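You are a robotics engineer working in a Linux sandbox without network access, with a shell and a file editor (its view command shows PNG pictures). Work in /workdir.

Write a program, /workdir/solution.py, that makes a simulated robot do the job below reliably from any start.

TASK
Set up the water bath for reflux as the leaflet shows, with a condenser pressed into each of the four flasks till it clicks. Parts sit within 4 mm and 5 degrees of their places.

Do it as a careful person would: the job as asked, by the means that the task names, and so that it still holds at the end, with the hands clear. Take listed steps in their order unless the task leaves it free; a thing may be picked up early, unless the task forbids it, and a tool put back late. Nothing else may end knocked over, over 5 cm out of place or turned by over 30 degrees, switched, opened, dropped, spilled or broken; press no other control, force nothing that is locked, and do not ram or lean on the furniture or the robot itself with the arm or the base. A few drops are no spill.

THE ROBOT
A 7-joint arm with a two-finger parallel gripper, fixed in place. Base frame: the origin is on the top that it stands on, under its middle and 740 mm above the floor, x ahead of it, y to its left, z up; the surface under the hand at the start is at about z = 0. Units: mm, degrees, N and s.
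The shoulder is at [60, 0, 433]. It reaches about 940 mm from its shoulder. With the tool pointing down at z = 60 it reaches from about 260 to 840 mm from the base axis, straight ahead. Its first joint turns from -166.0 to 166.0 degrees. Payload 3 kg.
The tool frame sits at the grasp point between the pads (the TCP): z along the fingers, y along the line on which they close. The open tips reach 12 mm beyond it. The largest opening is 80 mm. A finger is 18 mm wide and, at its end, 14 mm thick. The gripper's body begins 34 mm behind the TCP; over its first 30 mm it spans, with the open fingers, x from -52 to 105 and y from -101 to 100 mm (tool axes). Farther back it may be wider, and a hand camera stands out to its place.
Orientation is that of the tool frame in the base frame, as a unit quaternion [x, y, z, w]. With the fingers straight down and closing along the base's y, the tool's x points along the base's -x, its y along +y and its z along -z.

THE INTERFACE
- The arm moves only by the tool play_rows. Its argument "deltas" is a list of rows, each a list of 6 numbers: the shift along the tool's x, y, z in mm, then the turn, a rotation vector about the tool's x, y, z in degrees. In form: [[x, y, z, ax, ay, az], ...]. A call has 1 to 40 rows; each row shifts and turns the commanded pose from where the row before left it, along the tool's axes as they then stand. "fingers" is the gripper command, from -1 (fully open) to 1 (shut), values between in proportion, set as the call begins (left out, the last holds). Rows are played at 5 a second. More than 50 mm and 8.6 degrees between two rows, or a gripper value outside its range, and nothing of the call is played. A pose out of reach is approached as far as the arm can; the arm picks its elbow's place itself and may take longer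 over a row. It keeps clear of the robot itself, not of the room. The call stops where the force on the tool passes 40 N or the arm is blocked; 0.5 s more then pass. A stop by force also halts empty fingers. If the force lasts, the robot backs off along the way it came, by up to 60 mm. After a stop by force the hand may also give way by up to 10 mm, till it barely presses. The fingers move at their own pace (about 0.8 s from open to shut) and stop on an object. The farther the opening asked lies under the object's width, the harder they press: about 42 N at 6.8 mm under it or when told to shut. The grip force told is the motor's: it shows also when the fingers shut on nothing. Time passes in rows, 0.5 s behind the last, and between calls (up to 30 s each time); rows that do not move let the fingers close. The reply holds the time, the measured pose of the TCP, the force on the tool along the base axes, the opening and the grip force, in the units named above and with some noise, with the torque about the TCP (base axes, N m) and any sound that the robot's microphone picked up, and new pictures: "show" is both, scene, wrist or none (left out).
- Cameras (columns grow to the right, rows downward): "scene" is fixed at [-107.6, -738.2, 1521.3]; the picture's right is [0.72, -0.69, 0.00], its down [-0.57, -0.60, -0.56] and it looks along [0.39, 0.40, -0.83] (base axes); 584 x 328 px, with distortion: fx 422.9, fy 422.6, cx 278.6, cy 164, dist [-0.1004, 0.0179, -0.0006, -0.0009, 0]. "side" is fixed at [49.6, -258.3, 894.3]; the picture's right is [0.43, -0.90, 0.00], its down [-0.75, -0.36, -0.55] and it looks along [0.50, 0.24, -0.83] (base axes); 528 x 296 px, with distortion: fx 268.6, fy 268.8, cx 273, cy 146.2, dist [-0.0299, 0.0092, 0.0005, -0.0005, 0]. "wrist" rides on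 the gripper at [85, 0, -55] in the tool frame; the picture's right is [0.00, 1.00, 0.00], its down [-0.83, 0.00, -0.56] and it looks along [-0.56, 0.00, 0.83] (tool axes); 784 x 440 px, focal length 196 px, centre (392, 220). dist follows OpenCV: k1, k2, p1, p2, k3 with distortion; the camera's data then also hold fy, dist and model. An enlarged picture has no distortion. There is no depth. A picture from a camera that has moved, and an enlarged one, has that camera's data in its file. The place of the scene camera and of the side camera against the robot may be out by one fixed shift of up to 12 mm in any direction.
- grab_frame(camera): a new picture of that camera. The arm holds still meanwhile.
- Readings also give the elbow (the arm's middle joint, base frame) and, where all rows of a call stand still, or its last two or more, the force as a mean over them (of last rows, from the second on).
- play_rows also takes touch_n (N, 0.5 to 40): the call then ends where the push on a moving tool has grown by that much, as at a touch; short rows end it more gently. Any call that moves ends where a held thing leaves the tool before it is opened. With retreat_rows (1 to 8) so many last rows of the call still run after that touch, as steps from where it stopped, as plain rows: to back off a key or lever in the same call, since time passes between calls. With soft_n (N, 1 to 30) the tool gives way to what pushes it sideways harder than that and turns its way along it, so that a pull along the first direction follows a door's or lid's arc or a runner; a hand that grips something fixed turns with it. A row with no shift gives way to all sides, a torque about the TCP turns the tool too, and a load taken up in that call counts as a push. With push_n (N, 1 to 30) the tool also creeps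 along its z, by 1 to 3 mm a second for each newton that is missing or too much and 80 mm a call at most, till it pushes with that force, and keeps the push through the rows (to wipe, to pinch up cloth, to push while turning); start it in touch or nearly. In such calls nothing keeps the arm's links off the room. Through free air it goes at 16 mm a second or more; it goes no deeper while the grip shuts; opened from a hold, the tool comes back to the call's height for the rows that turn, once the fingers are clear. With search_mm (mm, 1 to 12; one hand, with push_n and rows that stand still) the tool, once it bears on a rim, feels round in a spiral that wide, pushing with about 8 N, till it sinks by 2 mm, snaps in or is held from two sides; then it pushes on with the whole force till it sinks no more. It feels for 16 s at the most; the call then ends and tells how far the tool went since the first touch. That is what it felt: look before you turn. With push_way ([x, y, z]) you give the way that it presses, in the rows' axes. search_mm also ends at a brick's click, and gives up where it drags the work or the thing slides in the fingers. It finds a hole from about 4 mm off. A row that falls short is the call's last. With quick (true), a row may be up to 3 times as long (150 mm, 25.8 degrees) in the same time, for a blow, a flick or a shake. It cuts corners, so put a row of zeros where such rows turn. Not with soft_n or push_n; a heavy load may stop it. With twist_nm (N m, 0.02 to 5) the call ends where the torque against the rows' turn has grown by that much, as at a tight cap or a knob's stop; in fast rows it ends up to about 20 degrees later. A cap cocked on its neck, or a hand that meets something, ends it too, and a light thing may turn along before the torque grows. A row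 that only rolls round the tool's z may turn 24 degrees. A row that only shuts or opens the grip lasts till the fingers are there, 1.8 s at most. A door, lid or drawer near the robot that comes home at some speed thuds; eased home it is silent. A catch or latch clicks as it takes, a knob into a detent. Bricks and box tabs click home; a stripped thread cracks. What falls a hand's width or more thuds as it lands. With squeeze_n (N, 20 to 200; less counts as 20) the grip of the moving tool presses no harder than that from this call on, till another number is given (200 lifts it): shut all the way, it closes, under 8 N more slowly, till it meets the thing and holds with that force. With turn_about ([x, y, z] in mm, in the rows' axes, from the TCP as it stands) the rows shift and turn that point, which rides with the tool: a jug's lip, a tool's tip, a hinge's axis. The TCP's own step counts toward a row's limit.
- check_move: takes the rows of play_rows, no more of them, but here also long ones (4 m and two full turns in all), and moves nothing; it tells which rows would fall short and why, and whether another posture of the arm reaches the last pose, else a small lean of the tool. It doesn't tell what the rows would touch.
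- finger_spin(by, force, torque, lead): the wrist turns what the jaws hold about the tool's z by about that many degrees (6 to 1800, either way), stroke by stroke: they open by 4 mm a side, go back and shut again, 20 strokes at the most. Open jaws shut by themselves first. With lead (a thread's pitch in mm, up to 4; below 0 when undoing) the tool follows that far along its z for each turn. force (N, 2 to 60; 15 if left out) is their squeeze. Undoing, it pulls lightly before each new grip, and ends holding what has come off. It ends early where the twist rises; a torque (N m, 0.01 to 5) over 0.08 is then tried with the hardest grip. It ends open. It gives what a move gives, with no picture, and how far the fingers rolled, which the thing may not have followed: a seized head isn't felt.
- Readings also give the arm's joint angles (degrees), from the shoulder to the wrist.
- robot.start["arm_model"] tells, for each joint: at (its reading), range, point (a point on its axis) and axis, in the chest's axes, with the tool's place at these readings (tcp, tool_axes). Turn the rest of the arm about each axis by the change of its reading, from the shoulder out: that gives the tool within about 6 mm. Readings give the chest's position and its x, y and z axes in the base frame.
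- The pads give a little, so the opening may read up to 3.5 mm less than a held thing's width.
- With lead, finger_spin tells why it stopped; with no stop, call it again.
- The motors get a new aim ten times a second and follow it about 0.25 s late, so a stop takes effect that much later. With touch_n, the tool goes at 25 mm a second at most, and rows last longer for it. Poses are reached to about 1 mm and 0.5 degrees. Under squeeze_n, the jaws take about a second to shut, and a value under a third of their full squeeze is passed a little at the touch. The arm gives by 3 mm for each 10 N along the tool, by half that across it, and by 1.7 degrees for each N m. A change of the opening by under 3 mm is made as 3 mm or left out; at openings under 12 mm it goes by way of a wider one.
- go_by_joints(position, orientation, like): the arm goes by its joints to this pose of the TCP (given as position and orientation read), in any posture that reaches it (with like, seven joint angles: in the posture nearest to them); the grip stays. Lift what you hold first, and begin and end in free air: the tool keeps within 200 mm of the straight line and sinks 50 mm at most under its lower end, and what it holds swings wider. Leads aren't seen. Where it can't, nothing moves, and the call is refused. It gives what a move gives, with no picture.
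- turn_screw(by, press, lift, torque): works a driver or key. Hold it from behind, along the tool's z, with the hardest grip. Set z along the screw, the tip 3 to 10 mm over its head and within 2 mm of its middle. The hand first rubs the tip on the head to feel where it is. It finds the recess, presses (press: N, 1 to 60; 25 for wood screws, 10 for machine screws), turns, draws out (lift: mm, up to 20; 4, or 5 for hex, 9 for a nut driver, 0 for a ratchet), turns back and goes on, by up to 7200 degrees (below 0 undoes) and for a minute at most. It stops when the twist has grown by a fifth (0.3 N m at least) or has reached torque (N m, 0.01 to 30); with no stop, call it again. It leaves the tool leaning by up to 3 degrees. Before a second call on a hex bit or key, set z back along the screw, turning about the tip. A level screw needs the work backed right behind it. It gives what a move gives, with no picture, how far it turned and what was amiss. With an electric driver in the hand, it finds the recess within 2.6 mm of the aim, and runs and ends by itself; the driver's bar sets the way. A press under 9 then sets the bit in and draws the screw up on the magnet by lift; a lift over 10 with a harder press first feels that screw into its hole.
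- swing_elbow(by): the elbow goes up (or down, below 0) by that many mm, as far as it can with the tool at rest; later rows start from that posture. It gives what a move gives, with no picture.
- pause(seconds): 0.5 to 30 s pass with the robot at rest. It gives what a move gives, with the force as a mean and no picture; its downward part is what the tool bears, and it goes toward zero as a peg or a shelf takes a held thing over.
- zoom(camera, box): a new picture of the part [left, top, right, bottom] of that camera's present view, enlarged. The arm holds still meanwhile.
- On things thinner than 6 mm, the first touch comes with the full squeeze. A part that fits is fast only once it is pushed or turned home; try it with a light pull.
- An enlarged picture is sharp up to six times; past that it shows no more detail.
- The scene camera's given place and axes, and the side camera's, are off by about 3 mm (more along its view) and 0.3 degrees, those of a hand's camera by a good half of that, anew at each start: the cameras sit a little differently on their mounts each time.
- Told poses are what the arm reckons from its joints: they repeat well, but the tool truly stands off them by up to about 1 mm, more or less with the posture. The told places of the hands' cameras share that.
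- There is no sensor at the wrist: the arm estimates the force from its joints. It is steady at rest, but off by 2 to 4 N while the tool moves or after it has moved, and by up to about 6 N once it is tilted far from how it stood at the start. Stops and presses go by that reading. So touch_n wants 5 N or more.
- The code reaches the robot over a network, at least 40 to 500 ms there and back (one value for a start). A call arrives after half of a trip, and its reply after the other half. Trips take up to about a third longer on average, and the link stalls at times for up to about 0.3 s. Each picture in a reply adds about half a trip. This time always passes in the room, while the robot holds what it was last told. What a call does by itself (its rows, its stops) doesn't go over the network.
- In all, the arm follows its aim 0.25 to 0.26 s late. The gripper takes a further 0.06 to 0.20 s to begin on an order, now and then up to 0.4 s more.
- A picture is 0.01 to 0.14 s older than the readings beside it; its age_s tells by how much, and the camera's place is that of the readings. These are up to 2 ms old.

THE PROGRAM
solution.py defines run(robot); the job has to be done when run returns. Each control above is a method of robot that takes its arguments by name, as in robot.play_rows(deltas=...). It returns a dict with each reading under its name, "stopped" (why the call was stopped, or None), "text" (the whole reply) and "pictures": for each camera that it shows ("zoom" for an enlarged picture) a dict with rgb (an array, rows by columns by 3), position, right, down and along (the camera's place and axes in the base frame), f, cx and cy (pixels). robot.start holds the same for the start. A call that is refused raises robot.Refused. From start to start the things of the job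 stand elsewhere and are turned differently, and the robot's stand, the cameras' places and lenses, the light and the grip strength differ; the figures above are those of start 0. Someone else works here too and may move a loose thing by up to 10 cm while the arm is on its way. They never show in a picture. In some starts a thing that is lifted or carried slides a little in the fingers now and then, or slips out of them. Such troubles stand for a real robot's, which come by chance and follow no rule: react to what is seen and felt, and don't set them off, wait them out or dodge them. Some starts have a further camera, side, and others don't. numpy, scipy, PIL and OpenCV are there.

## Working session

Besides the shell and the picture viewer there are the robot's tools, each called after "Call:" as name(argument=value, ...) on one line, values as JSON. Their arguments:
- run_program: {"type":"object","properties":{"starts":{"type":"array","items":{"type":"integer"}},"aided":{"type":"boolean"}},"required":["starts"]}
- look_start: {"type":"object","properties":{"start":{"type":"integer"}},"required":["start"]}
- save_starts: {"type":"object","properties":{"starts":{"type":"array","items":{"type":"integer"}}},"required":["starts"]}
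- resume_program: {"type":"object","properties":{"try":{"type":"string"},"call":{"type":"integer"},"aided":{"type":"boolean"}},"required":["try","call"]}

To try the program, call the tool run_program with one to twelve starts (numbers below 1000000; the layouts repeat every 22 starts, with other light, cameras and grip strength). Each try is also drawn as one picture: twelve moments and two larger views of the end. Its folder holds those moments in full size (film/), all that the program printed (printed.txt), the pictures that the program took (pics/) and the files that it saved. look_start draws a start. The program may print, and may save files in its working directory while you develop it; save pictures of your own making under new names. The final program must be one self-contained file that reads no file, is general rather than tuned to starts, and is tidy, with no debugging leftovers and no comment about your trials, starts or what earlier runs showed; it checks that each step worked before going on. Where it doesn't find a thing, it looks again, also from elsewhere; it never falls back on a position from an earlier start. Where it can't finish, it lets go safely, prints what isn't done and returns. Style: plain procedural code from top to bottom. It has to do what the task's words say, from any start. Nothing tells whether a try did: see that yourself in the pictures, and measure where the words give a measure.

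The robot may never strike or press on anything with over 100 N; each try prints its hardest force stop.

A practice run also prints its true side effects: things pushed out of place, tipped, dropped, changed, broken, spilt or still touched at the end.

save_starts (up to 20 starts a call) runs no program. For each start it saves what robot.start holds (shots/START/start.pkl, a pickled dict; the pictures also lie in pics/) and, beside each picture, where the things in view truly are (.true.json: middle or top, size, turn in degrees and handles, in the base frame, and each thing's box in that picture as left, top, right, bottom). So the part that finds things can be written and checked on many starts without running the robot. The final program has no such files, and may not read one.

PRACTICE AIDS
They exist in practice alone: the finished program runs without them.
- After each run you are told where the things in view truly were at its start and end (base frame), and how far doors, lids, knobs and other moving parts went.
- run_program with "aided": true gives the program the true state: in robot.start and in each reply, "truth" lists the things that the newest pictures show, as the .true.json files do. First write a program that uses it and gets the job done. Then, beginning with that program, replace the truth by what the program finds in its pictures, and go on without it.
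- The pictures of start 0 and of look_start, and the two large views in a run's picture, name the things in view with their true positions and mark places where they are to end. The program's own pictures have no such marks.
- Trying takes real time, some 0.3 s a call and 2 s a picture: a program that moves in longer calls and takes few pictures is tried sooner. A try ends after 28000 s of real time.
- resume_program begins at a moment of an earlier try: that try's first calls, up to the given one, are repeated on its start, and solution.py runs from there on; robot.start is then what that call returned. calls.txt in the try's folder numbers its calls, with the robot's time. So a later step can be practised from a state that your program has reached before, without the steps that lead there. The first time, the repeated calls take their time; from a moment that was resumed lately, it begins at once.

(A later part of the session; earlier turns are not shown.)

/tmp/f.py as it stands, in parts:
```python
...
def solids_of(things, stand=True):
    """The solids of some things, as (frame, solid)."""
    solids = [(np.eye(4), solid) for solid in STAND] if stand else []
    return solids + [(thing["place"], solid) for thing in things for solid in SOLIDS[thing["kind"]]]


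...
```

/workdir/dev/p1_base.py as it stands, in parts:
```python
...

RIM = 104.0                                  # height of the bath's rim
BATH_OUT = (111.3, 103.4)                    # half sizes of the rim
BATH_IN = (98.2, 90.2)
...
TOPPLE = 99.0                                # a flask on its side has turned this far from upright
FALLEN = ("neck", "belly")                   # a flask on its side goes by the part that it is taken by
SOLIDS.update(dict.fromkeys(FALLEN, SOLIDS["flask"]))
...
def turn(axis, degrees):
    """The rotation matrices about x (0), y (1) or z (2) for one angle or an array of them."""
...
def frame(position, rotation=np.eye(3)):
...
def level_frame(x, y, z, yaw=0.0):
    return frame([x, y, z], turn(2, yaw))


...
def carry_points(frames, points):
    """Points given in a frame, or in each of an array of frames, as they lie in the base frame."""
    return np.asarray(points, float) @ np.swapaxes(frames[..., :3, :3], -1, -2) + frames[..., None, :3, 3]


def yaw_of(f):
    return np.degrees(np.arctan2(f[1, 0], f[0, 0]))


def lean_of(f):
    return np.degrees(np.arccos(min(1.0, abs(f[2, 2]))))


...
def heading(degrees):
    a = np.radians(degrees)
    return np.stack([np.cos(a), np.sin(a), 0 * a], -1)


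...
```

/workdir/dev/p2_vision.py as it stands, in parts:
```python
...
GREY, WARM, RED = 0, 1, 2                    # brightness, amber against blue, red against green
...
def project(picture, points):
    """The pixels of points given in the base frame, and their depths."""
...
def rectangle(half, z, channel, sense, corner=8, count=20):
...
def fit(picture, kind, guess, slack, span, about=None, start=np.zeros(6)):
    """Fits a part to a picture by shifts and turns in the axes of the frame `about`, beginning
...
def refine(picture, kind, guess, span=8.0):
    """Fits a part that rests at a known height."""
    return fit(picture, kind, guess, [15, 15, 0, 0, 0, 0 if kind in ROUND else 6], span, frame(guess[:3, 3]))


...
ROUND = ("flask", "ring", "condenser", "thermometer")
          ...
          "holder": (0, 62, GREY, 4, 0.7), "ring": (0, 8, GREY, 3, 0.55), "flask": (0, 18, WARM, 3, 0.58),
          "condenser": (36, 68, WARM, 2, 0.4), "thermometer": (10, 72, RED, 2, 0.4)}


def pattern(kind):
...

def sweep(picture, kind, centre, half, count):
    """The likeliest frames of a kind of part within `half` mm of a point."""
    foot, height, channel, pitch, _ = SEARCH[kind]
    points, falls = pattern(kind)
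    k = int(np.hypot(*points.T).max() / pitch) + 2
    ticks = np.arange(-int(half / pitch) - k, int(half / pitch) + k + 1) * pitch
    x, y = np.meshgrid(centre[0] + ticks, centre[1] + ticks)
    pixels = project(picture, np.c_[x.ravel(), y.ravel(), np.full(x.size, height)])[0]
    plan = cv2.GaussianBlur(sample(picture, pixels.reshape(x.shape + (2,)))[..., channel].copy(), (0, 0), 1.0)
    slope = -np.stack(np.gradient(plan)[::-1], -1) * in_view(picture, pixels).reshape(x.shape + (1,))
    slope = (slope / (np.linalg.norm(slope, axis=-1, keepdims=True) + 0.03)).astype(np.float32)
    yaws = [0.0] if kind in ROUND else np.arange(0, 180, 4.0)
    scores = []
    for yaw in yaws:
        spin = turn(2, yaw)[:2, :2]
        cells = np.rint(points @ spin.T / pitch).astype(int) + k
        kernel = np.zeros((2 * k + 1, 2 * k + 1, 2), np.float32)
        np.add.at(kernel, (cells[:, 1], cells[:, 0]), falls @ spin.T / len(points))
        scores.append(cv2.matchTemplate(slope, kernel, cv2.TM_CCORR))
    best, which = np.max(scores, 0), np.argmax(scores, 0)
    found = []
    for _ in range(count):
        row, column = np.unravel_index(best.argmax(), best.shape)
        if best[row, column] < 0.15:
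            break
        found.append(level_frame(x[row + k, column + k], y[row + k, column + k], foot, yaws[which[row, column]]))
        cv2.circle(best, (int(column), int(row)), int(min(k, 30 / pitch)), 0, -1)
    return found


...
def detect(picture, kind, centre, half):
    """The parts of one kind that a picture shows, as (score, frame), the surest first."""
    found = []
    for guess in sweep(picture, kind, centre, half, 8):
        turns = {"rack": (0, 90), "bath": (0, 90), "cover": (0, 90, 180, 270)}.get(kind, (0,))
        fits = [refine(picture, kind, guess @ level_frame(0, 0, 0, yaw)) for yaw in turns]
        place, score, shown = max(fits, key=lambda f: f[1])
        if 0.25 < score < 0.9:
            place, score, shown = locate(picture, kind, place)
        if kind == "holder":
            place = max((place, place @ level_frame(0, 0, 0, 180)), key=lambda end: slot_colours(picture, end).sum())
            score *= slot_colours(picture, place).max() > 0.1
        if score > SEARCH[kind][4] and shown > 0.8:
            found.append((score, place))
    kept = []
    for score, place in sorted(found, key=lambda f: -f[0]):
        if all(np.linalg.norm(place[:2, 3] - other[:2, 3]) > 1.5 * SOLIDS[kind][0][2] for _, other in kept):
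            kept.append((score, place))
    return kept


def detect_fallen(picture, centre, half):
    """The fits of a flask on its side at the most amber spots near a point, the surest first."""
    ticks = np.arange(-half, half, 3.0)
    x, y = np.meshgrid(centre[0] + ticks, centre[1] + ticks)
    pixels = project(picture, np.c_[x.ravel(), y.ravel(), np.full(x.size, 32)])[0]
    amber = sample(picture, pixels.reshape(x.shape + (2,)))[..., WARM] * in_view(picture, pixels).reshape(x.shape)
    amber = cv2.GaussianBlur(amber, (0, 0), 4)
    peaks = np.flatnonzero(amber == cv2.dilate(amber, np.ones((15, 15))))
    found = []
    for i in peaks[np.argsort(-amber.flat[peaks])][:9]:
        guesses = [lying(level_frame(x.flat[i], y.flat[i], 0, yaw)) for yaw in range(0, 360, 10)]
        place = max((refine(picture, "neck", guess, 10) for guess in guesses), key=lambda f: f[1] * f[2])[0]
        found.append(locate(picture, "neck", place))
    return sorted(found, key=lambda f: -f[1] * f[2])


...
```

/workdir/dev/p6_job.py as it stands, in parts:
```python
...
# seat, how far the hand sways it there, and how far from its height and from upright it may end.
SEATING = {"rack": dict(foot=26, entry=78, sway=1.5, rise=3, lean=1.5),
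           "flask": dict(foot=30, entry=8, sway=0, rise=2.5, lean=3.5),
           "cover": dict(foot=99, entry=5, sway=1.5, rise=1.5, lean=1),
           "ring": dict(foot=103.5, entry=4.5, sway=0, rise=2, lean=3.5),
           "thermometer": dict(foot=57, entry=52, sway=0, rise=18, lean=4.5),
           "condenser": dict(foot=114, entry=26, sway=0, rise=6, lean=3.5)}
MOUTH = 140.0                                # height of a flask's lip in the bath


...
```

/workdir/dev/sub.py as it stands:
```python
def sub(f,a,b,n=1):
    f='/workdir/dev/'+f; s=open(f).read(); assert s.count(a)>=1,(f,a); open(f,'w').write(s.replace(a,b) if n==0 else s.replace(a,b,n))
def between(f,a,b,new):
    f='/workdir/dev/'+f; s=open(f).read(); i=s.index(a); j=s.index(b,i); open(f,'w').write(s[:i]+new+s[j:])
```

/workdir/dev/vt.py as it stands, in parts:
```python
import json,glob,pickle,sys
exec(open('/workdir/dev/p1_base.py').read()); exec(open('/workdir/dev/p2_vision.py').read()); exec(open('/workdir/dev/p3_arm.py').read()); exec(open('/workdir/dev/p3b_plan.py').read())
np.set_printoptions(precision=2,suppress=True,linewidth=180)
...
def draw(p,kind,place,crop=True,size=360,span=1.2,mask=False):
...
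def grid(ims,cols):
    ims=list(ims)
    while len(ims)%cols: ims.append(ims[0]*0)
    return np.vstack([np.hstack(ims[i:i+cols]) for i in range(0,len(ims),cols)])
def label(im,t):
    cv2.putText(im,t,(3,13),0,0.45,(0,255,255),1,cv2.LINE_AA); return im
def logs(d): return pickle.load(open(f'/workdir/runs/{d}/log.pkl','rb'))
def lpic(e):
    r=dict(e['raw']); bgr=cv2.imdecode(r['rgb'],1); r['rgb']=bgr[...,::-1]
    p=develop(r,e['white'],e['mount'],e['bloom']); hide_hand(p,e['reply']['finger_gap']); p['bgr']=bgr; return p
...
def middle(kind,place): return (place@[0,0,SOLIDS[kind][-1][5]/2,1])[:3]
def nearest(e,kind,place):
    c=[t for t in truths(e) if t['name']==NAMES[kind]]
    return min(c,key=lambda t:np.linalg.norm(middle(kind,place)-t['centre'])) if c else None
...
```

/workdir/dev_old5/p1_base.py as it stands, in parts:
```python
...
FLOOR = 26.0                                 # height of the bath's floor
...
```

```bash
cd /workdir; export OMP_NUM_THREADS=1; python3 - <<'E'
import sys; sys.path.insert(0,'dev')
from sub import *
sub('p2_vision.py','''def sweep(picture, kind, centre, half, count):
    """The likeliest frames of a kind of part within `half` mm of a point."""''','''def sweep(picture, kind, floor, half, count):
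    """The likeliest frames of a kind of part on a floor, within `half` mm of its origin, as (score, frame)."""''')
sub('p2_vision.py','''    x, y = np.meshgrid(centre[0] + ticks, centre[1] + ticks)
    pixels = project(picture, np.c_[x.ravel(), y.ravel(), np.full(x.size, height)])[0]
''','''    x, y = np.meshgrid(ticks, ticks)
    pixels = project(picture, carry_points(floor, np.c_[x.ravel(), y.ravel(), np.full(x.size, height)]))[0]
''')
sub('p2_vision.py','''        found.append(level_frame(x[row + k, column + k], y[row + k, column + k], foot, yaws[which[row, column]]))
''','''        place = level_frame(ticks[column + k], ticks[row + k], foot, yaws[which[row, column]])
        found.append((best[row, column], floor @ place))
''')
sub('p2_vision.py','''    for guess in sweep(picture, kind, centre, half, 8):
        turns = {"rack": (0, 90), "bath": (0, 90), "cover": (0, 90, 180, 270)}.get(kind, (0,))
        fits = [refine(picture, kind, guess @ level_frame(0, 0, 0, yaw)) for yaw in turns]
''','''    for _, guess in sweep(picture, kind, level_frame(*centre[:2], 0), half, 8):
        fits = [refine(picture, kind, guess @ level_frame(0, 0, 0, yaw)) for yaw in LIKE_TURNS.get(kind, (0,))]
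''')
sub('p2_vision.py','''          "condenser": (36, 68, WARM, 2, 0.4), "thermometer": (10, 72, RED, 2, 0.4)}
''','''          "condenser": (36, 68, WARM, 2, 0.4), "thermometer": (10, 72, RED, 2, 0.4)}
LIKE_TURNS = {"rack": (0, 90), "bath": (0, 90), "cover": (0, 90, 180, 270)}      # turned so, they look much alike
''')
sub('p2_vision.py','''def detect_fallen(''','''def locate_askew(picture, kind, guess, span):
    """Fits a part whose height and lean are not known."""
    return fit(picture, kind, guess, [20, 20, 20, 10, 10, 0 if kind in ROUND else 10], span)


def detect_askew(picture, kind, centre, half):
    """The best fit of a part that has come to rest near a point at any height and lean."""
    leans = [(0, 0)] + [(lean, way) for lean in (15, 30, 45) for way in range(0, 360, 30)]
    floors = [frame([*centre[:2], z], turn(2, way) @ turn(1, lean)) for lean, way in leans for z in range(15, 150, 30)]
    guesses = sorted((found for floor in floors for found in sweep(picture, kind, floor, half, 1)), key=lambda f: -f[0])
    fits = [(np.eye(4), 0.0, 0.0)]
    for _, guess in guesses[:8]:
        for yaw in LIKE_TURNS.get(kind, (0,)):
            rough = locate_askew(picture, kind, guess @ level_frame(0, 0, 0, yaw), 12)[0]
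            fits.append(locate_askew(picture, kind, rough, 5))
    return max(fits, key=lambda f: f[1] * f[2])


def detect_fallen(''')
E
cat > dev/t5.py <<'E'
exec(open('/workdir/dev/vt.py').read())
import time
ims=[]
for s in map(int,sys.argv[1:]):
    L=logs(f'051_start{s}')
    for e in L:
        if e['label']=='sight' and 'slant' in e:
            k=e['part']['kind']; p=lpic(e)
            p['solids']=solids_of([t for t in e['things'] if t['kind']!='leaflet' and t['kind']!=k])
            t0=time.time()
            pl,sc,sh=detect_askew(p,k,e['place'][:3,3],110)
            t=nearest(e,k,pl)
            print(s,k,e['slant'],'lost',e['place'][:3,3],'true',t and (t['centre'],t['tilt'],t['yaw']),'err',t and middle(k,pl)-t['centre'],'lean %.1f yaw %.0f sc %.2f sh %.2f t %.1f'%(lean_of(pl),yaw_of(pl),sc,sh,time.time()-t0),flush=True)
            ims.append(label(draw(p,k,pl,size=300),f'{s} {e["slant"]}'))
cv2.imwrite(f'/workdir/v/a{sys.argv[1]}.png',grid(ims,5))
E
python3 dev/t5.py 24 25 26 28 29 > v/o1.txt 2>&1 & python3 dev/t5.py 30 31 34 37 38 > v/o2.txt 2>&1; wait; cat v/o1.txt v/o2.txt; python3 -c "
import cv2,numpy as np
cv2.imwrite('/workdir/v/a.png',np.vstack([cv2.imread('/workdir/v/a24.png'),cv2.imread('/workdir/v/a30.png')]))"
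```

```text
24 rack 0 lost [380.12 171.18 132.25] true ([320.0, 171.0, 88.0], 39, 0.0) err [166.   -74.11   6.26] lean 9.0 yaw 3 sc 0.30 sh 0.84 t 14.0
24 rack 24 lost [380.12 171.18 132.25] true ([320.0, 171.0, 88.0], 39, 0.0) err [ 29.84   5.18 -23.36] lean 20.8 yaw 86 sc 0.38 sh 0.86 t 14.6
25 rack 0 lost [458.79 104.63 132.  ] true ([446.0, 110.0, 142.0], 0, -2.0) err [ 0.96 -0.26 -0.17] lean 0.6 yaw -2 sc 0.98 sh 1.00 t 13.9
25 rack 24 lost [458.79 104.63 132.  ] true ([446.0, 110.0, 142.0], 0, -2.0) err [ 1.2   0.14 -0.19] lean 0.4 yaw 178 sc 0.94 sh 1.00 t 14.2
26 cover 0 lost [ 449.01 -145.95  170.7 ] true ([343.0, -176.0, 76.0], 39, 12.0) err [165.6   57.38 -27.24] lean 1.0 yaw 90 sc 0.84 sh 0.55 t 15.6
26 cover 24 lost [ 449.01 -145.95  170.7 ] true ([343.0, -176.0, 76.0], 39, 12.0) err [-0.72  0.72  0.34] lean 39.1 yaw 12 sc 0.94 sh 1.00 t 16.1
28 cover 0 lost [463.89  36.6  171.4 ] true ([353.0, -86.0, 68.0], 37, -9.0) err [159.01 166.29 -18.82] lean 0.3 yaw 0 sc 0.85 sh 0.60 t 16.5
28 cover 24 lost [463.89  36.6  171.4 ] true ([353.0, -86.0, 68.0], 37, -9.0) err [159.55 166.01 -19.5 ] lean 0.3 yaw -180 sc 0.82 sh 0.50 t 16.4
29 rack 0 lost [475.45  97.11 132.25] true ([472.0, 99.0, 142.0], 0, 1.0) err [ 0.23  1.36 -0.39] lean 0.4 yaw 1 sc 0.96 sh 1.00 t 13.5
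29 rack 24 lost [475.45  97.11 132.25] true ([472.0, 99.0, 142.0], 0, 1.0) err [0.16 0.69 0.43] lean 0.3 yaw 1 sc 0.92 sh 1.00 t 13.2
30 cover 0 lost [353.43  61.17 172.25] true ([317.0, 45.0, 68.0], 34, 3.0) err [-0.19 -0.57  0.16] lean 33.6 yaw 3 sc 0.98 sh 1.00 t 16.5
30 cover 24 lost [353.43  61.17 172.25] true ([317.0, 45.0, 68.0], 34, 3.0) err [ 0.21 -0.1  -0.3 ] lean 33.8 yaw 2 sc 0.94 sh 1.00 t 16.7
31 cover 0 lost [451.51  46.8  171.65] true ([318.0, -1.0, 68.0], 34, 8.0) err [192.79  81.6  -19.23] lean 0.3 yaw 180 sc 0.85 sh 0.60 t 16.3
31 cover 24 lost [451.51  46.8  171.65] true ([318.0, -1.0, 68.0], 34, 8.0) err [193.32  81.51 -19.27] lean 0.2 yaw 180 sc 0.82 sh 0.49 t 17.2
37 rack 0 lost [438.42 158.95 130.97] true ([429.0, 162.0, 142.0], 0, -2.0) err [ 0.35  1.67 -0.2 ] lean 0.8 yaw -2 sc 0.95 sh 1.00 t 13.6
37 rack 24 lost [438.42 158.95 130.97] true ([429.0, 162.0, 142.0], 0, -2.0) err [1.02 0.38 0.69] lean 0.3 yaw 178 sc 0.94 sh 1.00 t 13.6
38 cover 0 lost [512.78  81.55 172.05] true ([506.0, 74.0, 124.0], 3, 1.0) err [-0.15  0.39 -0.03] lean 3.1 yaw 1 sc 0.92 sh 1.00 t 15.2
38 cover 24 lost [512.78  81.55 172.05] true ([506.0, 74.0, 124.0], 3, 1.0) err [ 0.42  0.64 -0.07] lean 3.0 yaw 1 sc 0.99 sh 0.95 t 15.2
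```

View /workdir/v/a.png

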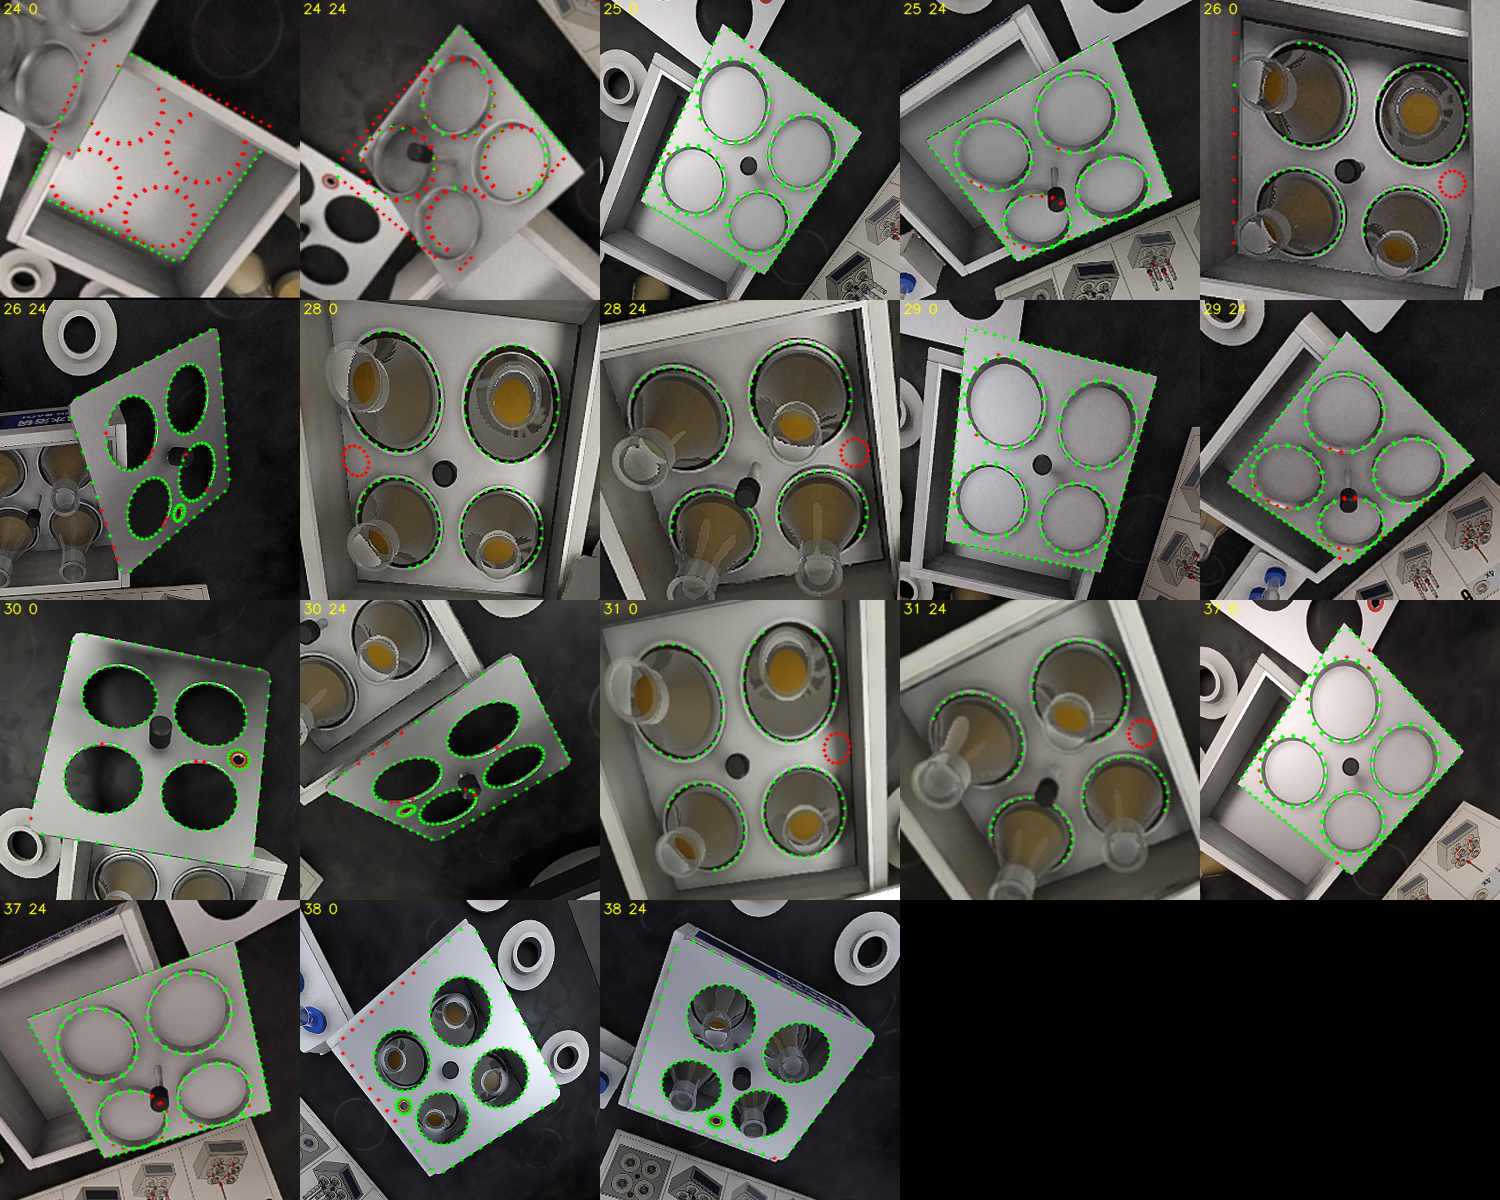

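```bash
cd /workdir; export OMP_NUM_THREADS=1; cat > dev/t6.py <<'E'
exec(open('/workdir/dev/vt.py').read())
L=logs('051_start24'); ims=[]
for e in L:
    if e['label']=='sight' and 'slant' in e:
        k='rack'; p=lpic(e)
        p['solids']=solids_of([t for t in e['things'] if t['kind']!='leaflet' and t['kind']!=k])
        R=turn(1,-39); g=frame(np.array([320,171,88.])-36*R[:,2],R)
        pl,sc,sh=locate_askew(p,k,g,6); print(pl[:3,3],lean_of(pl),sc,sh, middle(k,pl))
        ims.append(label(draw(p,k,pl,size=600),f'{e["slant"]}'))
        for lean in (30,39,45):
            for z in (45,60,75):
                print(lean,z,[(round(float(s),2),f[:3,3].round()) for s,f in sweep(p,k,frame([pl[0,3],pl[1,3],z],turn(1,-lean)),110,1)])
        centre=e['place'][:3,3]
        leans = [(0, 0)] + [(lean, way) for lean in (15, 30, 45) for way in range(0, 360, 30)]
        floors = [frame([*centre[:2], z], turn(2, way) @ turn(1, lean)) for lean, way in leans for z in range(15, 150, 30)]
        gs = sorted((found for floor in floors for found in sweep(p, k, floor, 110, 1)), key=lambda f: -f[0])
        for s,f in gs[:10]: print(round(float(s),2),f[:3,3],f[:3,2])
cv2.imwrite('/workdir/v/a.png',grid(ims,2))
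E
python3 dev/t6.py
```

```text
[342.36 171.87  60.53] 39.284199944430505 0.6716195328937222 1.0 [319.57 171.79  88.39]
30 45 [(0.43, array([349., 180.,  49.]))]
30 60 [(0.4, array([353., 164.,  66.]))]
30 75 [(0.46, array([353., 160.,  81.]))]
39 45 [(0.5, array([342., 172.,  45.]))]
39 60 [(0.46, array([345., 176.,  63.]))]
39 75 [(0.39, array([345., 156.,  78.]))]
45 45 [(0.45, array([331., 172.,  34.]))]
45 60 [(0.45, array([334., 176.,  52.]))]
45 75 [(0.4, array([362., 156.,  95.]))]
0.57 [488.12 101.64  56.37] [-0.   -0.26  0.97]
0.56 [484.44  99.18  42.95] [-0.26  0.    0.97]
0.56 [488.12  99.18  45.  ] [0. 0. 1.]
0.55 [472.12 101.9   95.  ] [-0.   -0.5   0.87]
0.55 [480.97 104.7   59.49] [-0.22 -0.13  0.97]
0.55 [458.24 106.49 118.03] [-0.35 -0.61  0.71]
0.54 [471.12 103.63  71.  ] [-0.43 -0.25  0.87]
0.54 [349.36 179.71   6.72] [-0.22  0.13  0.97]
0.53 [488.12 101.64  33.63] [0.   0.26 0.97]
0.53 [484.12 108.83  51.  ] [0.   0.5  0.87]
[342.18 172.08  61.9 ] 39.50352706567196 0.7084887134169954 1.0 [319.28 171.83  89.68]
30 45 [(0.4, array([349., 176.,  49.]))]
30 60 [(0.41, array([346., 164.,  62.]))]
30 75 [(0.46, array([342., 168.,  75.]))]
39 45 [(0.44, array([345., 168.,  48.]))]
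39 60 [(0.45, array([342., 172.,  60.]))]
39 75 [(0.42, array([342., 180.,  75.]))]
45 45 [(0.44, array([331., 164.,  34.]))]
45 60 [(0.46, array([331., 164.,  49.]))]
45 75 [(0.43, array([328., 168.,  61.]))]
0.54 [352.12 185.32  90.86] [0.   0.71 0.71]
0.54 [346.01 160.72  24.32] [0.22 0.13 0.97]
0.54 [362.4  172.49  12.93] [-0.13 -0.22  0.97]
0.53 [360.12 190.98 115.2 ] [0.   0.71 0.71]
0.53 [359.39 168.45   9.82] [-0.22 -0.13  0.97]
0.52 [360.47 169.14  48.11] [0.13 0.22 0.97]
0.52 [355.88 177.18  79.  ] [0.25 0.43 0.87]
0.52 [339.12 165.99  37.  ] [0.43 0.25 0.87]
0.51 [360.81 171.18   9.82] [-0.26  0.    0.97]
0.51 [360.74 168.52  10.86] [-0.22  0.13  0.97]
```

View /workdir/v/a.png

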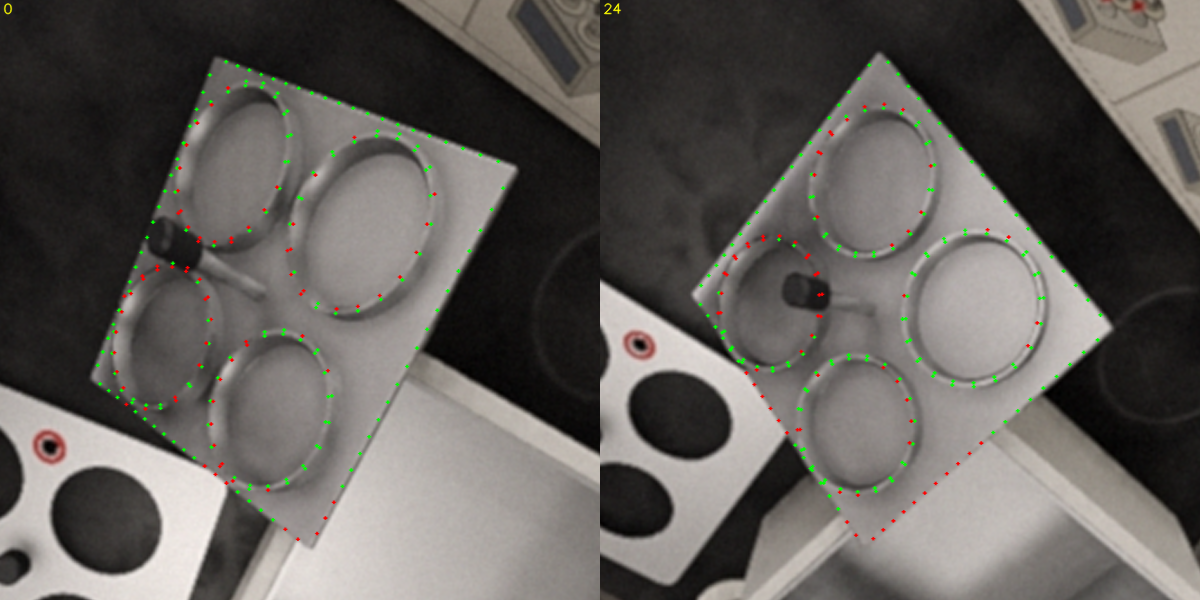

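```bash
cd /workdir; export OMP_NUM_THREADS=1; cat > dev/t6.py <<'E'
exec(open('/workdir/dev/vt.py').read())
import time
L=logs('051_start24'); ims=[]
for e in L:
    if e['label']=='sight' and 'slant' in e:
        k='rack'; p=lpic(e)
        p['solids']=solids_of([t for t in e['things'] if t['kind']!='leaflet' and t['kind']!=k])
        centre=e['place'][:3,3]
        leans = [(0, 0)] + [(lean, way) for lean in (15, 30, 45) for way in range(0, 360, 30)]
        floors = [frame([*centre[:2], z], turn(2, way) @ turn(1, lean)) for lean, way in leans for z in range(15, 150, 30)]
        t0=time.time()
        gs = sorted((found for floor in floors for found in sweep(p, k, floor, 110, 1)), key=lambda f: -f[0])
        print('sweep',time.time()-t0); t0=time.time()
        for i,(s,g) in enumerate(gs):
            for yaw in (0,90):
                r=locate_askew(p,k,g@level_frame(0,0,0,yaw),12)
                f=locate_askew(p,k,r[0],5)
                if f[1]>0.5: print(i,yaw,round(float(s),2),g[:3,3],g[:3,2],round(r[1],2),round(f[1],2),middle(k,f[0]))
        print('fits',time.time()-t0)
E
python3 dev/t6.py
```

```text
sweep 11.556049823760986
14 90 0.52 [343.12 183.31  23.  ] [-0.43  0.25  0.87] 0.35 0.67 [319.57 171.79  88.37]
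24 0 0.49 [345.48 183.18  25.  ] [-0.5   0.    0.87] 0.4 0.67 [319.57 171.79  88.38]
132 0 0.39 [334.87 175.18  59.75] [-0.71  0.    0.71] 0.67 0.67 [319.57 171.79  88.39]
fits 48.88163471221924
sweep 12.460754871368408
47 90 0.46 [349.12 165.99  61.  ] [-0.43  0.25  0.87] 0.71 0.71 [319.28 171.83  89.68]
58 0 0.45 [343.18 169.42  73.89] [-0.61  0.35  0.71] 0.34 0.71 [319.28 171.83  89.67]
74 0 0.44 [337.7  175.18  92.57] [-0.71  0.    0.71] 0.71 0.71 [319.28 171.83  89.68]
90 90 0.43 [347.36 166.12  66.72] [-0.22 -0.13  0.97] 0.3 0.71 [319.29 171.83  89.64]
146 90 0.38 [346.12 174.65  59.  ] [-0.43 -0.25  0.87] 0.69 0.71 [319.28 171.83  89.68]
fits 44.44143724441528
```

```bash
cd /workdir; export OMP_NUM_THREADS=1; python3 - <<'E'
s=open('/workdir/dev/t6.py').read()
s=s.replace("L=logs","""_o=outline
def outline(kind,eye):
    return rectangle((95.3, 87.3), 2.3, GREY, 1) if kind=='plate' else _o(kind,eye)
L=logs""")
s=s.replace("r=locate_askew(p,k,g@level_frame(0,0,0,yaw),12)","r=locate_askew(p,'plate',g@level_frame(0,0,0,yaw),25); r=locate_askew(p,'plate',r[0],12)")
s=s.replace("enumerate(gs)","enumerate(gs[:40])")
open('/workdir/dev/t6b.py','w').write(s)
E
python3 dev/t6b.py
```

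```text
sweep 12.567248106002808
11 90 0.53 [351.21 181.26   8.79] [-0.13  0.22  0.97] 0.86 0.67 [319.57 171.79  88.39]
14 90 0.52 [343.12 183.31  23.  ] [-0.43  0.25  0.87] 0.86 0.67 [319.57 171.79  88.39]
17 90 0.51 [354.14 192.18  27.  ] [-0.25  0.43  0.87] 0.86 0.67 [319.57 171.79  88.39]
fits 10.90365195274353
sweep 12.465404987335205
26 90 0.48 [349.21 167.18  66.72] [-0.26  0.    0.97] 0.77 0.71 [319.28 171.83  89.68]
fits 10.318115949630737
```

```bash
cd /workdir; sed -n 160,182p runs/048_start145/calls.txt; ls runs/048_start145/pics | grep png | tr '\n' ' '; cat runs/050_start145/printed.txt | head; tail -25 runs/051_start34/log.txt | cut -c1-220 | head -5; grep -n "rack" runs/051_start34/log.txt | head -12 | cut -c1-260
```

```text
160 299.8 s zoom
161 303.0 s play_rows
162 305.9 s go_by_joints
163 307.1 s pause
164 307.3 s zoom
165 315.0 s go_by_joints
166 315.2 s check_move
167 317.7 s play_rows
168 317.9 s zoom
169 319.9 s play_rows
170 322.1 s play_rows
171 323.5 s play_rows
172 324.6 s play_rows
173 325.9 s play_rows
174 328.1 s play_rows
175 328.3 s zoom
176 331.4 s play_rows
177 332.8 s play_rows
178 334.5 s play_rows
179 336.5 s play_rows
180 339.0 s go_by_joints
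181 340.2 s pause
182 340.4 s zoom
000_scene.png 000_side.png 000_wrist.png 005_wrist.png 009_zoom.png 011_zoom.png 017_zoom.png 021_zoom.png 023_zoom.png 028_zoom.png 032_zoom.png 036_zoom.png 040_zoom.png 044_zoom.png 048_zoom.png 053_zoom.png 062_zoom.png 066_zoom.png 072_zoom.png 078_zoom.png 083_zoom.png 088_zoom.png 096_zoom.png 099_zoom.png 100_zoom.png 108_zoom.png 113_zoom.png 117_zoom.png 125_zoom.png 128_zoom.png 129_zoom.png 137_zoom.png 141_zoom.png 146_zoom.png 154_zoom.png 156_zoom.png 157_zoom.png 165_zoom.png 169_zoom.png 174_zoom.png 181_zoom.png 184_zoom.png 185_zoom.png 192_zoom.png 197_zoom.png 201_zoom.png 209_zoom.png 217_zoom.png 220_zoom.png 223_zoom.png 226_zoom.png 230_zoom.png 233_zoom.png 236_zoom.png 239_zoom.png 243_zoom.png 246_zoom.png 249_zoom.png 252_zoom.png 256_zoom.png 259_zoom.png 262_zoom.png 265_zoom.png 269_zoom.png 272_zoom.png 275_zoom.png 278_zoom.png 281_zoom.png 285_zoom.png 288_zoom.png 291_zoom.png 294_zoom.png 298_zoom.png 301_zoom.png 304_zoom.png 307_zoom.png 310_zoom.png 314_zoom.png 317_zoom.png 320_zoom.png 323_zoom.png 326_zoom.png 330_zoom.png 333_zoom.png 336_zoom.png 339_zoom.png 342_zoom.png 345_zoom.png 349_zoom.png 352_zoom.png 355_zoom.png 358_zoom.png 361_zoom.png time: 331.4
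position: [169.6, -539.2, 200.0]
orientation: [0.696, 0.698, -0.115, 0.12]
contact_force: [0.0, -1.4, -1.2]
moment: [0.13, -0.12, 0.13]
finger_gap: 0.0
gripper_force: 27.5
joint angles: [-67.2, 21.2, -10.7, 138.8, -2.6, 1.6, 15.8]
elbow: [119.0, -181.0, 698.0]
joints allow a turn about the tool's z of: [160.0, -270.0]
452  773s press condenser lean 0.1 togoal[0.1, 0.3, 1.3] gap 20.6 F[-1.0, 1.0, 4.0] lag[-0.4, -0.1, 1.1] clicks=0.0 drift=[0.0, 0.0, 0.0, 0.0, 0.0]
453  774s press condenser lean 0.1 togoal[0.5, 0.4, 1.3] gap 20.6 F[-1.0, 0.0, 5.0] lag[-0.3, -0.1, 2.3] clicks=0.0 drift=[-0.0, -0.0, -0.0, 0.0, 0.0]
454  776s press condenser lean 0.1 togoal[1.5, 0.5, 1.2] gap 20.6 F[-1.0, -0.0, 8.0] lag[0.4, 0.0, 3.4] clicks=0.0 drift=[0.0, 0.0, -0.0, 0.0, 0.0]
455  777s press condenser lean 0.3 togoal[1.7, 0.4, 1.0] gap 20.6 F[-1.0, 0.0, 12.0] lag[0.5, -0.0, 4.4] clicks=0.0 drift=[1.0, 0.0, -0.0, -0.0, 0.0]
    456 heard: snap
6: 35   73s hover rack true[238, 176, 36] tilt0 err[-1.5, 0.6, 0.0] yawerr -0.3 lean 0.0 moved[-0.1, 0.5, 0.0] score=0.94
7: 38   79s grip rack true[238, 176, 36] tilt0 err[-1.6, 0.9, 0.0] yawerr -0.3 lean 0.0 gap 15.6 F[1.0, 1.0, 1.0] lag[-0.5, 0.0, -0.1]
8: 43   84s hand rack true[265, 176, 87] tilt0 err[-0.7, 0.8, 0.3] yawerr -0.2 lean 0.0 moved[-1.0, 1.0, -0.1] score=0.9
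11: 46   93s TROUBLE rack true[280, 192, 36] tilt0 err[-15.7, -15.2, 51.3] yawerr -0.2 gap 0.0 F[1.0, 1.0, 0.0] lag[0.0, 0.0, 0.0] text=stopped in row 4: the held thing left the tool; the commanded pose is now the measured one
15: 56  116s hover rack true[280, 192, 36] tilt0 err[-1.0, 1.0, -0.0] yawerr 0.2 lean 0.0 moved[0.2, 0.5, 0.0] score=0.92
16: 59  122s grip rack true[280, 192, 36] tilt0 err[-1.1, 1.0, 0.0] yawerr 0.2 lean 0.0 gap 15.9 F[-0.0, 1.0, 1.0] lag[-0.2, 0.2, 0.3]
17: 63  126s hand rack true[279, 193, 167] tilt0 err[-0.3, 0.3, 0.1] yawerr 0.2 lean 0.1 moved[-0.2, 1.0, -0.1] score=0.78
18: 66  135s hand rack true[510, 81, 165] tilt0 err[-0.7, 0.4, -0.0] yawerr -0.2 lean 0.2 moved[0.1, -0.3, 0.2] score=0.81
19: 67  140s entry rack lean 0.2 togoal[0.0, 0.4, 88.6] gap 15.9 F[0.0, 1.0, -3.0] lag[-0.2, 0.6, -0.1]
20: 70  149s hand rack true[510, 80, 134] tilt0 err[-0.3, 0.9, -0.4] yawerr -0.0 lean 0.5 moved[-0.2, 0.1, -0.1] score=0.84
21: 73  160s down rack true[511, 80, 62] tilt0 err[-0.7, 0.8, -0.2] yawerr 0.0 lean 0.2 togoal[0.8, 0.2, -0.2] gap 15.9 F[-0.0, 1.0, -3.0] lag[0.0, 0.0, 0.0] text=TOUCH sway=1.5
22: 76  164s after rack true[511, 80, 62] tilt0 err[-0.7, 0.6, -0.0] yawerr -0.0 lean 0.0 moved[0.1, -0.1, 0.0] togoal[0.8, 0.1, 0.0] score=0.92
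```

```bash
cd /workdir; export OMP_NUM_THREADS=1; grep -n "yaw_of" dev/p*.py | cut -c1-150; python3 - <<'E'
import sys; sys.path.insert(0,'dev')
from sub import *
sub('p1_base.py','''def yaw_of(f):
    return np.degrees(np.arctan2(f[1, 0], f[0, 0]))
''','''def yaw_of(f):
    """How a frame is turned about the vertical, once its lean is taken out."""
    return np.degrees(np.arctan2(f[1, 0] - f[0, 1], f[0, 0] + f[1, 1]))
''')
sub('p1_base.py','''FALLEN = ("neck", "belly")''','''PLATES = ("rack", "cover")
FALLEN = ("neck", "belly")''')
between('p2_vision.py','def locate_askew(','def detect_fallen(','''def resting_floors(bath):
    """The planes in which a plate can come to rest on the bath: level, or leaning on its rim outwards or inwards."""
    floors = [level_frame(0, 0, z) for z in (SEATING["rack"]["foot"], RIM, MOUTH)]
    for way in np.arange(0, 360, 22.5):
        edge = np.abs(heading(way)[:2]) @ BATH_OUT * heading(way) + [0, 0, RIM]
        floors += [frame(edge, turn(2, way) @ turn(1, lean)) for lean in (-25, -12, 12, 24, 33, 41, 50)]
    return bath @ np.array(floors)


def detect_dropped(picture, kind, floors):
    """The best fit of a plate that lies about in one of some planes."""
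    guesses = sorted((found for floor in floors for found in sweep(picture, kind, floor, 150, 2)), key=lambda f: -f[0])
    fits = [(np.eye(4), 0.0, 0.0)]
    for _, guess in guesses[:40]:
        for yaw in LIKE_TURNS[kind]:
            rough, score, _ = fit(picture, kind, guess @ level_frame(0, 0, 0, yaw), [20, 20, 20, 10, 10, 10], 12)
            if score > 0.25:
                fits.append(fit(picture, kind, rough, [20, 20, 20, 10, 10, 10], 5))
    return max(fits, key=lambda f: f[1] * f[2])


''')
E
cat > dev/t5.py <<'E'
exec(open('/workdir/dev/vt.py').read())
exec(open('/workdir/dev/p4_move.py').read())
import time
ims=[]
for s in map(int,sys.argv[1:]):
    L=logs(f'051_start{s}')
    for e in L:
        if e['label']=='sight' and 'slant' in e:
            k=e['part']['kind']; p=lpic(e)
            p['solids']=solids_of([t for t in e['things'] if t['kind']!='leaflet' and t['kind']!=k])
            t0=time.time()
            bath=e['things'][0]['place']
            floors=[f for f in resting_floors(bath) if np.linalg.norm(f[:2,3]-e['place'][:2,3])<200]
            pl,sc,sh=detect_dropped(p,k,floors)
            t=nearest(e,k,pl)
            print(s,k,e['slant'],len(floors),'true',t and (t['centre'],t['tilt'],t['yaw']),'err',t and middle(k,pl)-t['centre'],'lean %.1f yaw %.0f sc %.2f sh %.2f t %.1f'%(lean_of(pl),yaw_of(pl),sc,sh,time.time()-t0),flush=True)
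            ims.append(label(draw(p,k,pl,size=300),f'{s} {e["slant"]}'))
cv2.imwrite(f'/workdir/v/a{sys.argv[1]}.png',grid(ims,5))
E
python3 dev/t5.py 24 25 26 28 29 > v/o1.txt 2>&1 & python3 dev/t5.py 30 31 34 37 38 > v/o2.txt 2>&1; wait; cat v/o1.txt v/o2.txt
```

```text
dev/p1_base.py:84:def yaw_of(f):
dev/p3b_plan.py:165:        swivel = wrap(yaw_of(goal) - yaw_of(place), 180 if kind == "rack" else 360)
dev/p3b_plan.py:207:    yaws = middle + wrap(yaw_of(place) + np.array([90, 270]) - middle)
dev/p5_stock.py:49:        view(job, top, 30, yaw_of(bath) + side)
dev/p6_job.py:40:        plan["grip"] = plan["grip"] + [wrap(yaw_of(place) - yaw_of(part["place"])), 0, 0, 0]
dev/p6_job.py:112:        pose[3] += wrap(yaw_of(goal) - yaw_of(now), 180)
dev/p6_job.py:293:                part["place"] = level_frame(*place[:2, 3], home[2, 3], yaw_of(place))
Traceback (most recent call last):
  File "/workdir/dev/t5.py", line 13, in <module>
    floors=[f for f in resting_floors(bath) if np.linalg.norm(f[:2,3]-e['place'][:2,3])<200]
                       ~~~~~~~~~~~~~~^^^^^^
  File "<string>", line 417, in resting_floors
NameError: name 'SEATING' is not defined
Traceback (most recent call last):
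  File "/workdir/dev/t5.py", line 13, in <module>
    floors=[f for f in resting_floors(bath) if np.linalg.norm(f[:2,3]-e['place'][:2,3])<200]
                       ~~~~~~~~~~~~~~^^^^^^
  File "<string>", line 417, in resting_floors
NameError: name 'SEATING' is not defined
```

```bash
cd /workdir; export OMP_NUM_THREADS=1; python3 - <<'E'
import sys; sys.path.insert(0,'dev')
from sub import *
sub('p6_job.py','''MOUTH = 140.0                                # height of a flask's lip in the bath
''','')
sub('p6_job.py','"rack": dict(foot=26,','"rack": dict(foot=FLOOR,')
sub('p1_base.py','''RIM = 104.0                                  # height of the bath's rim
''','''FLOOR, RIM, MOUTH = 26.0, 104.0, 140.0       # heights of the bath's floor and rim, and of a flask's lip in it
''')
sub('p2_vision.py','(SEATING["rack"]["foot"], RIM, MOUTH)','(FLOOR, RIM, MOUTH)')
E
python3 dev/t5.py 24 25 26 28 29 > v/o1.txt 2>&1 & python3 dev/t5.py 30 31 34 37 38 > v/o2.txt 2>&1; wait; cat v/o1.txt v/o2.txt
```

```text
24 rack 0 59 true ([320.0, 171.0, 88.0], 39, 0.0) err [ -39.94 -185.57    3.9 ] lean 1.2 yaw -174 sc 0.37 sh 1.00 t 8.8
24 rack 24 59 true ([320.0, 171.0, 88.0], 39, 0.0) err [-0.72  0.83  1.68] lean 39.5 yaw 0 sc 0.71 sh 1.00 t 8.9
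25 rack 0 108 true ([446.0, 110.0, 142.0], 0, -2.0) err [ 0.96 -0.26 -0.17] lean 0.6 yaw -2 sc 0.98 sh 1.00 t 12.2
25 rack 24 108 true ([446.0, 110.0, 142.0], 0, -2.0) err [ 1.21  0.15 -0.21] lean 0.4 yaw -2 sc 0.94 sh 1.00 t 11.5
26 cover 0 101 true ([343.0, -176.0, 76.0], 39, 12.0) err [-0.37  0.74  0.63] lean 39.2 yaw 12 sc 0.93 sh 1.00 t 16.8
26 cover 24 101 true ([343.0, -176.0, 76.0], 39, 12.0) err [-0.72  0.72  0.34] lean 39.1 yaw 12 sc 0.94 sh 1.00 t 15.6
28 cover 0 101 true ([353.0, -86.0, 68.0], 37, -9.0) err [ 0.13  0.25 -0.67] lean 37.1 yaw -9 sc 0.83 sh 0.96 t 14.7
28 cover 24 101 true ([353.0, -86.0, 68.0], 37, -9.0) err [ 0.33  0.14 -0.44] lean 37.0 yaw -9 sc 0.85 sh 0.98 t 19.2
29 rack 0 115 true ([472.0, 99.0, 142.0], 0, 1.0) err [ 0.23  1.36 -0.39] lean 0.4 yaw 1 sc 0.96 sh 1.00 t 12.0
29 rack 24 115 true ([472.0, 99.0, 142.0], 0, 1.0) err [0.16 0.69 0.43] lean 0.3 yaw -179 sc 0.92 sh 1.00 t 12.2
30 cover 0 66 true ([317.0, 45.0, 68.0], 34, 3.0) err [-0.19 -0.57  0.16] lean 33.6 yaw 3 sc 0.98 sh 1.00 t 16.1
30 cover 24 66 true ([317.0, 45.0, 68.0], 34, 3.0) err [ 0.21 -0.1  -0.3 ] lean 33.8 yaw 2 sc 0.94 sh 1.00 t 15.2
31 cover 0 101 true ([318.0, -1.0, 68.0], 34, 8.0) err [-0.03  1.45  0.09] lean 33.8 yaw 7 sc 0.92 sh 1.00 t 14.1
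31 cover 24 101 true ([318.0, -1.0, 68.0], 34, 8.0) err [ 0.38  1.26 -0.24] lean 33.9 yaw 7 sc 0.86 sh 1.00 t 18.2
37 rack 0 94 true ([429.0, 162.0, 142.0], 0, -2.0) err [ 0.36  1.67 -0.21] lean 0.8 yaw -2 sc 0.95 sh 1.00 t 11.0
37 rack 24 94 true ([429.0, 162.0, 142.0], 0, -2.0) err [1.02 0.38 0.69] lean 0.3 yaw 178 sc 0.94 sh 1.00 t 10.0
38 cover 0 115 true ([506.0, 74.0, 124.0], 3, 1.0) err [-0.15  0.39 -0.03] lean 3.1 yaw 1 sc 0.92 sh 1.00 t 17.1
38 cover 24 115 true ([506.0, 74.0, 124.0], 3, 1.0) err [ 0.42  0.64 -0.07] lean 3.0 yaw 1 sc 0.99 sh 0.95 t 17.1
```

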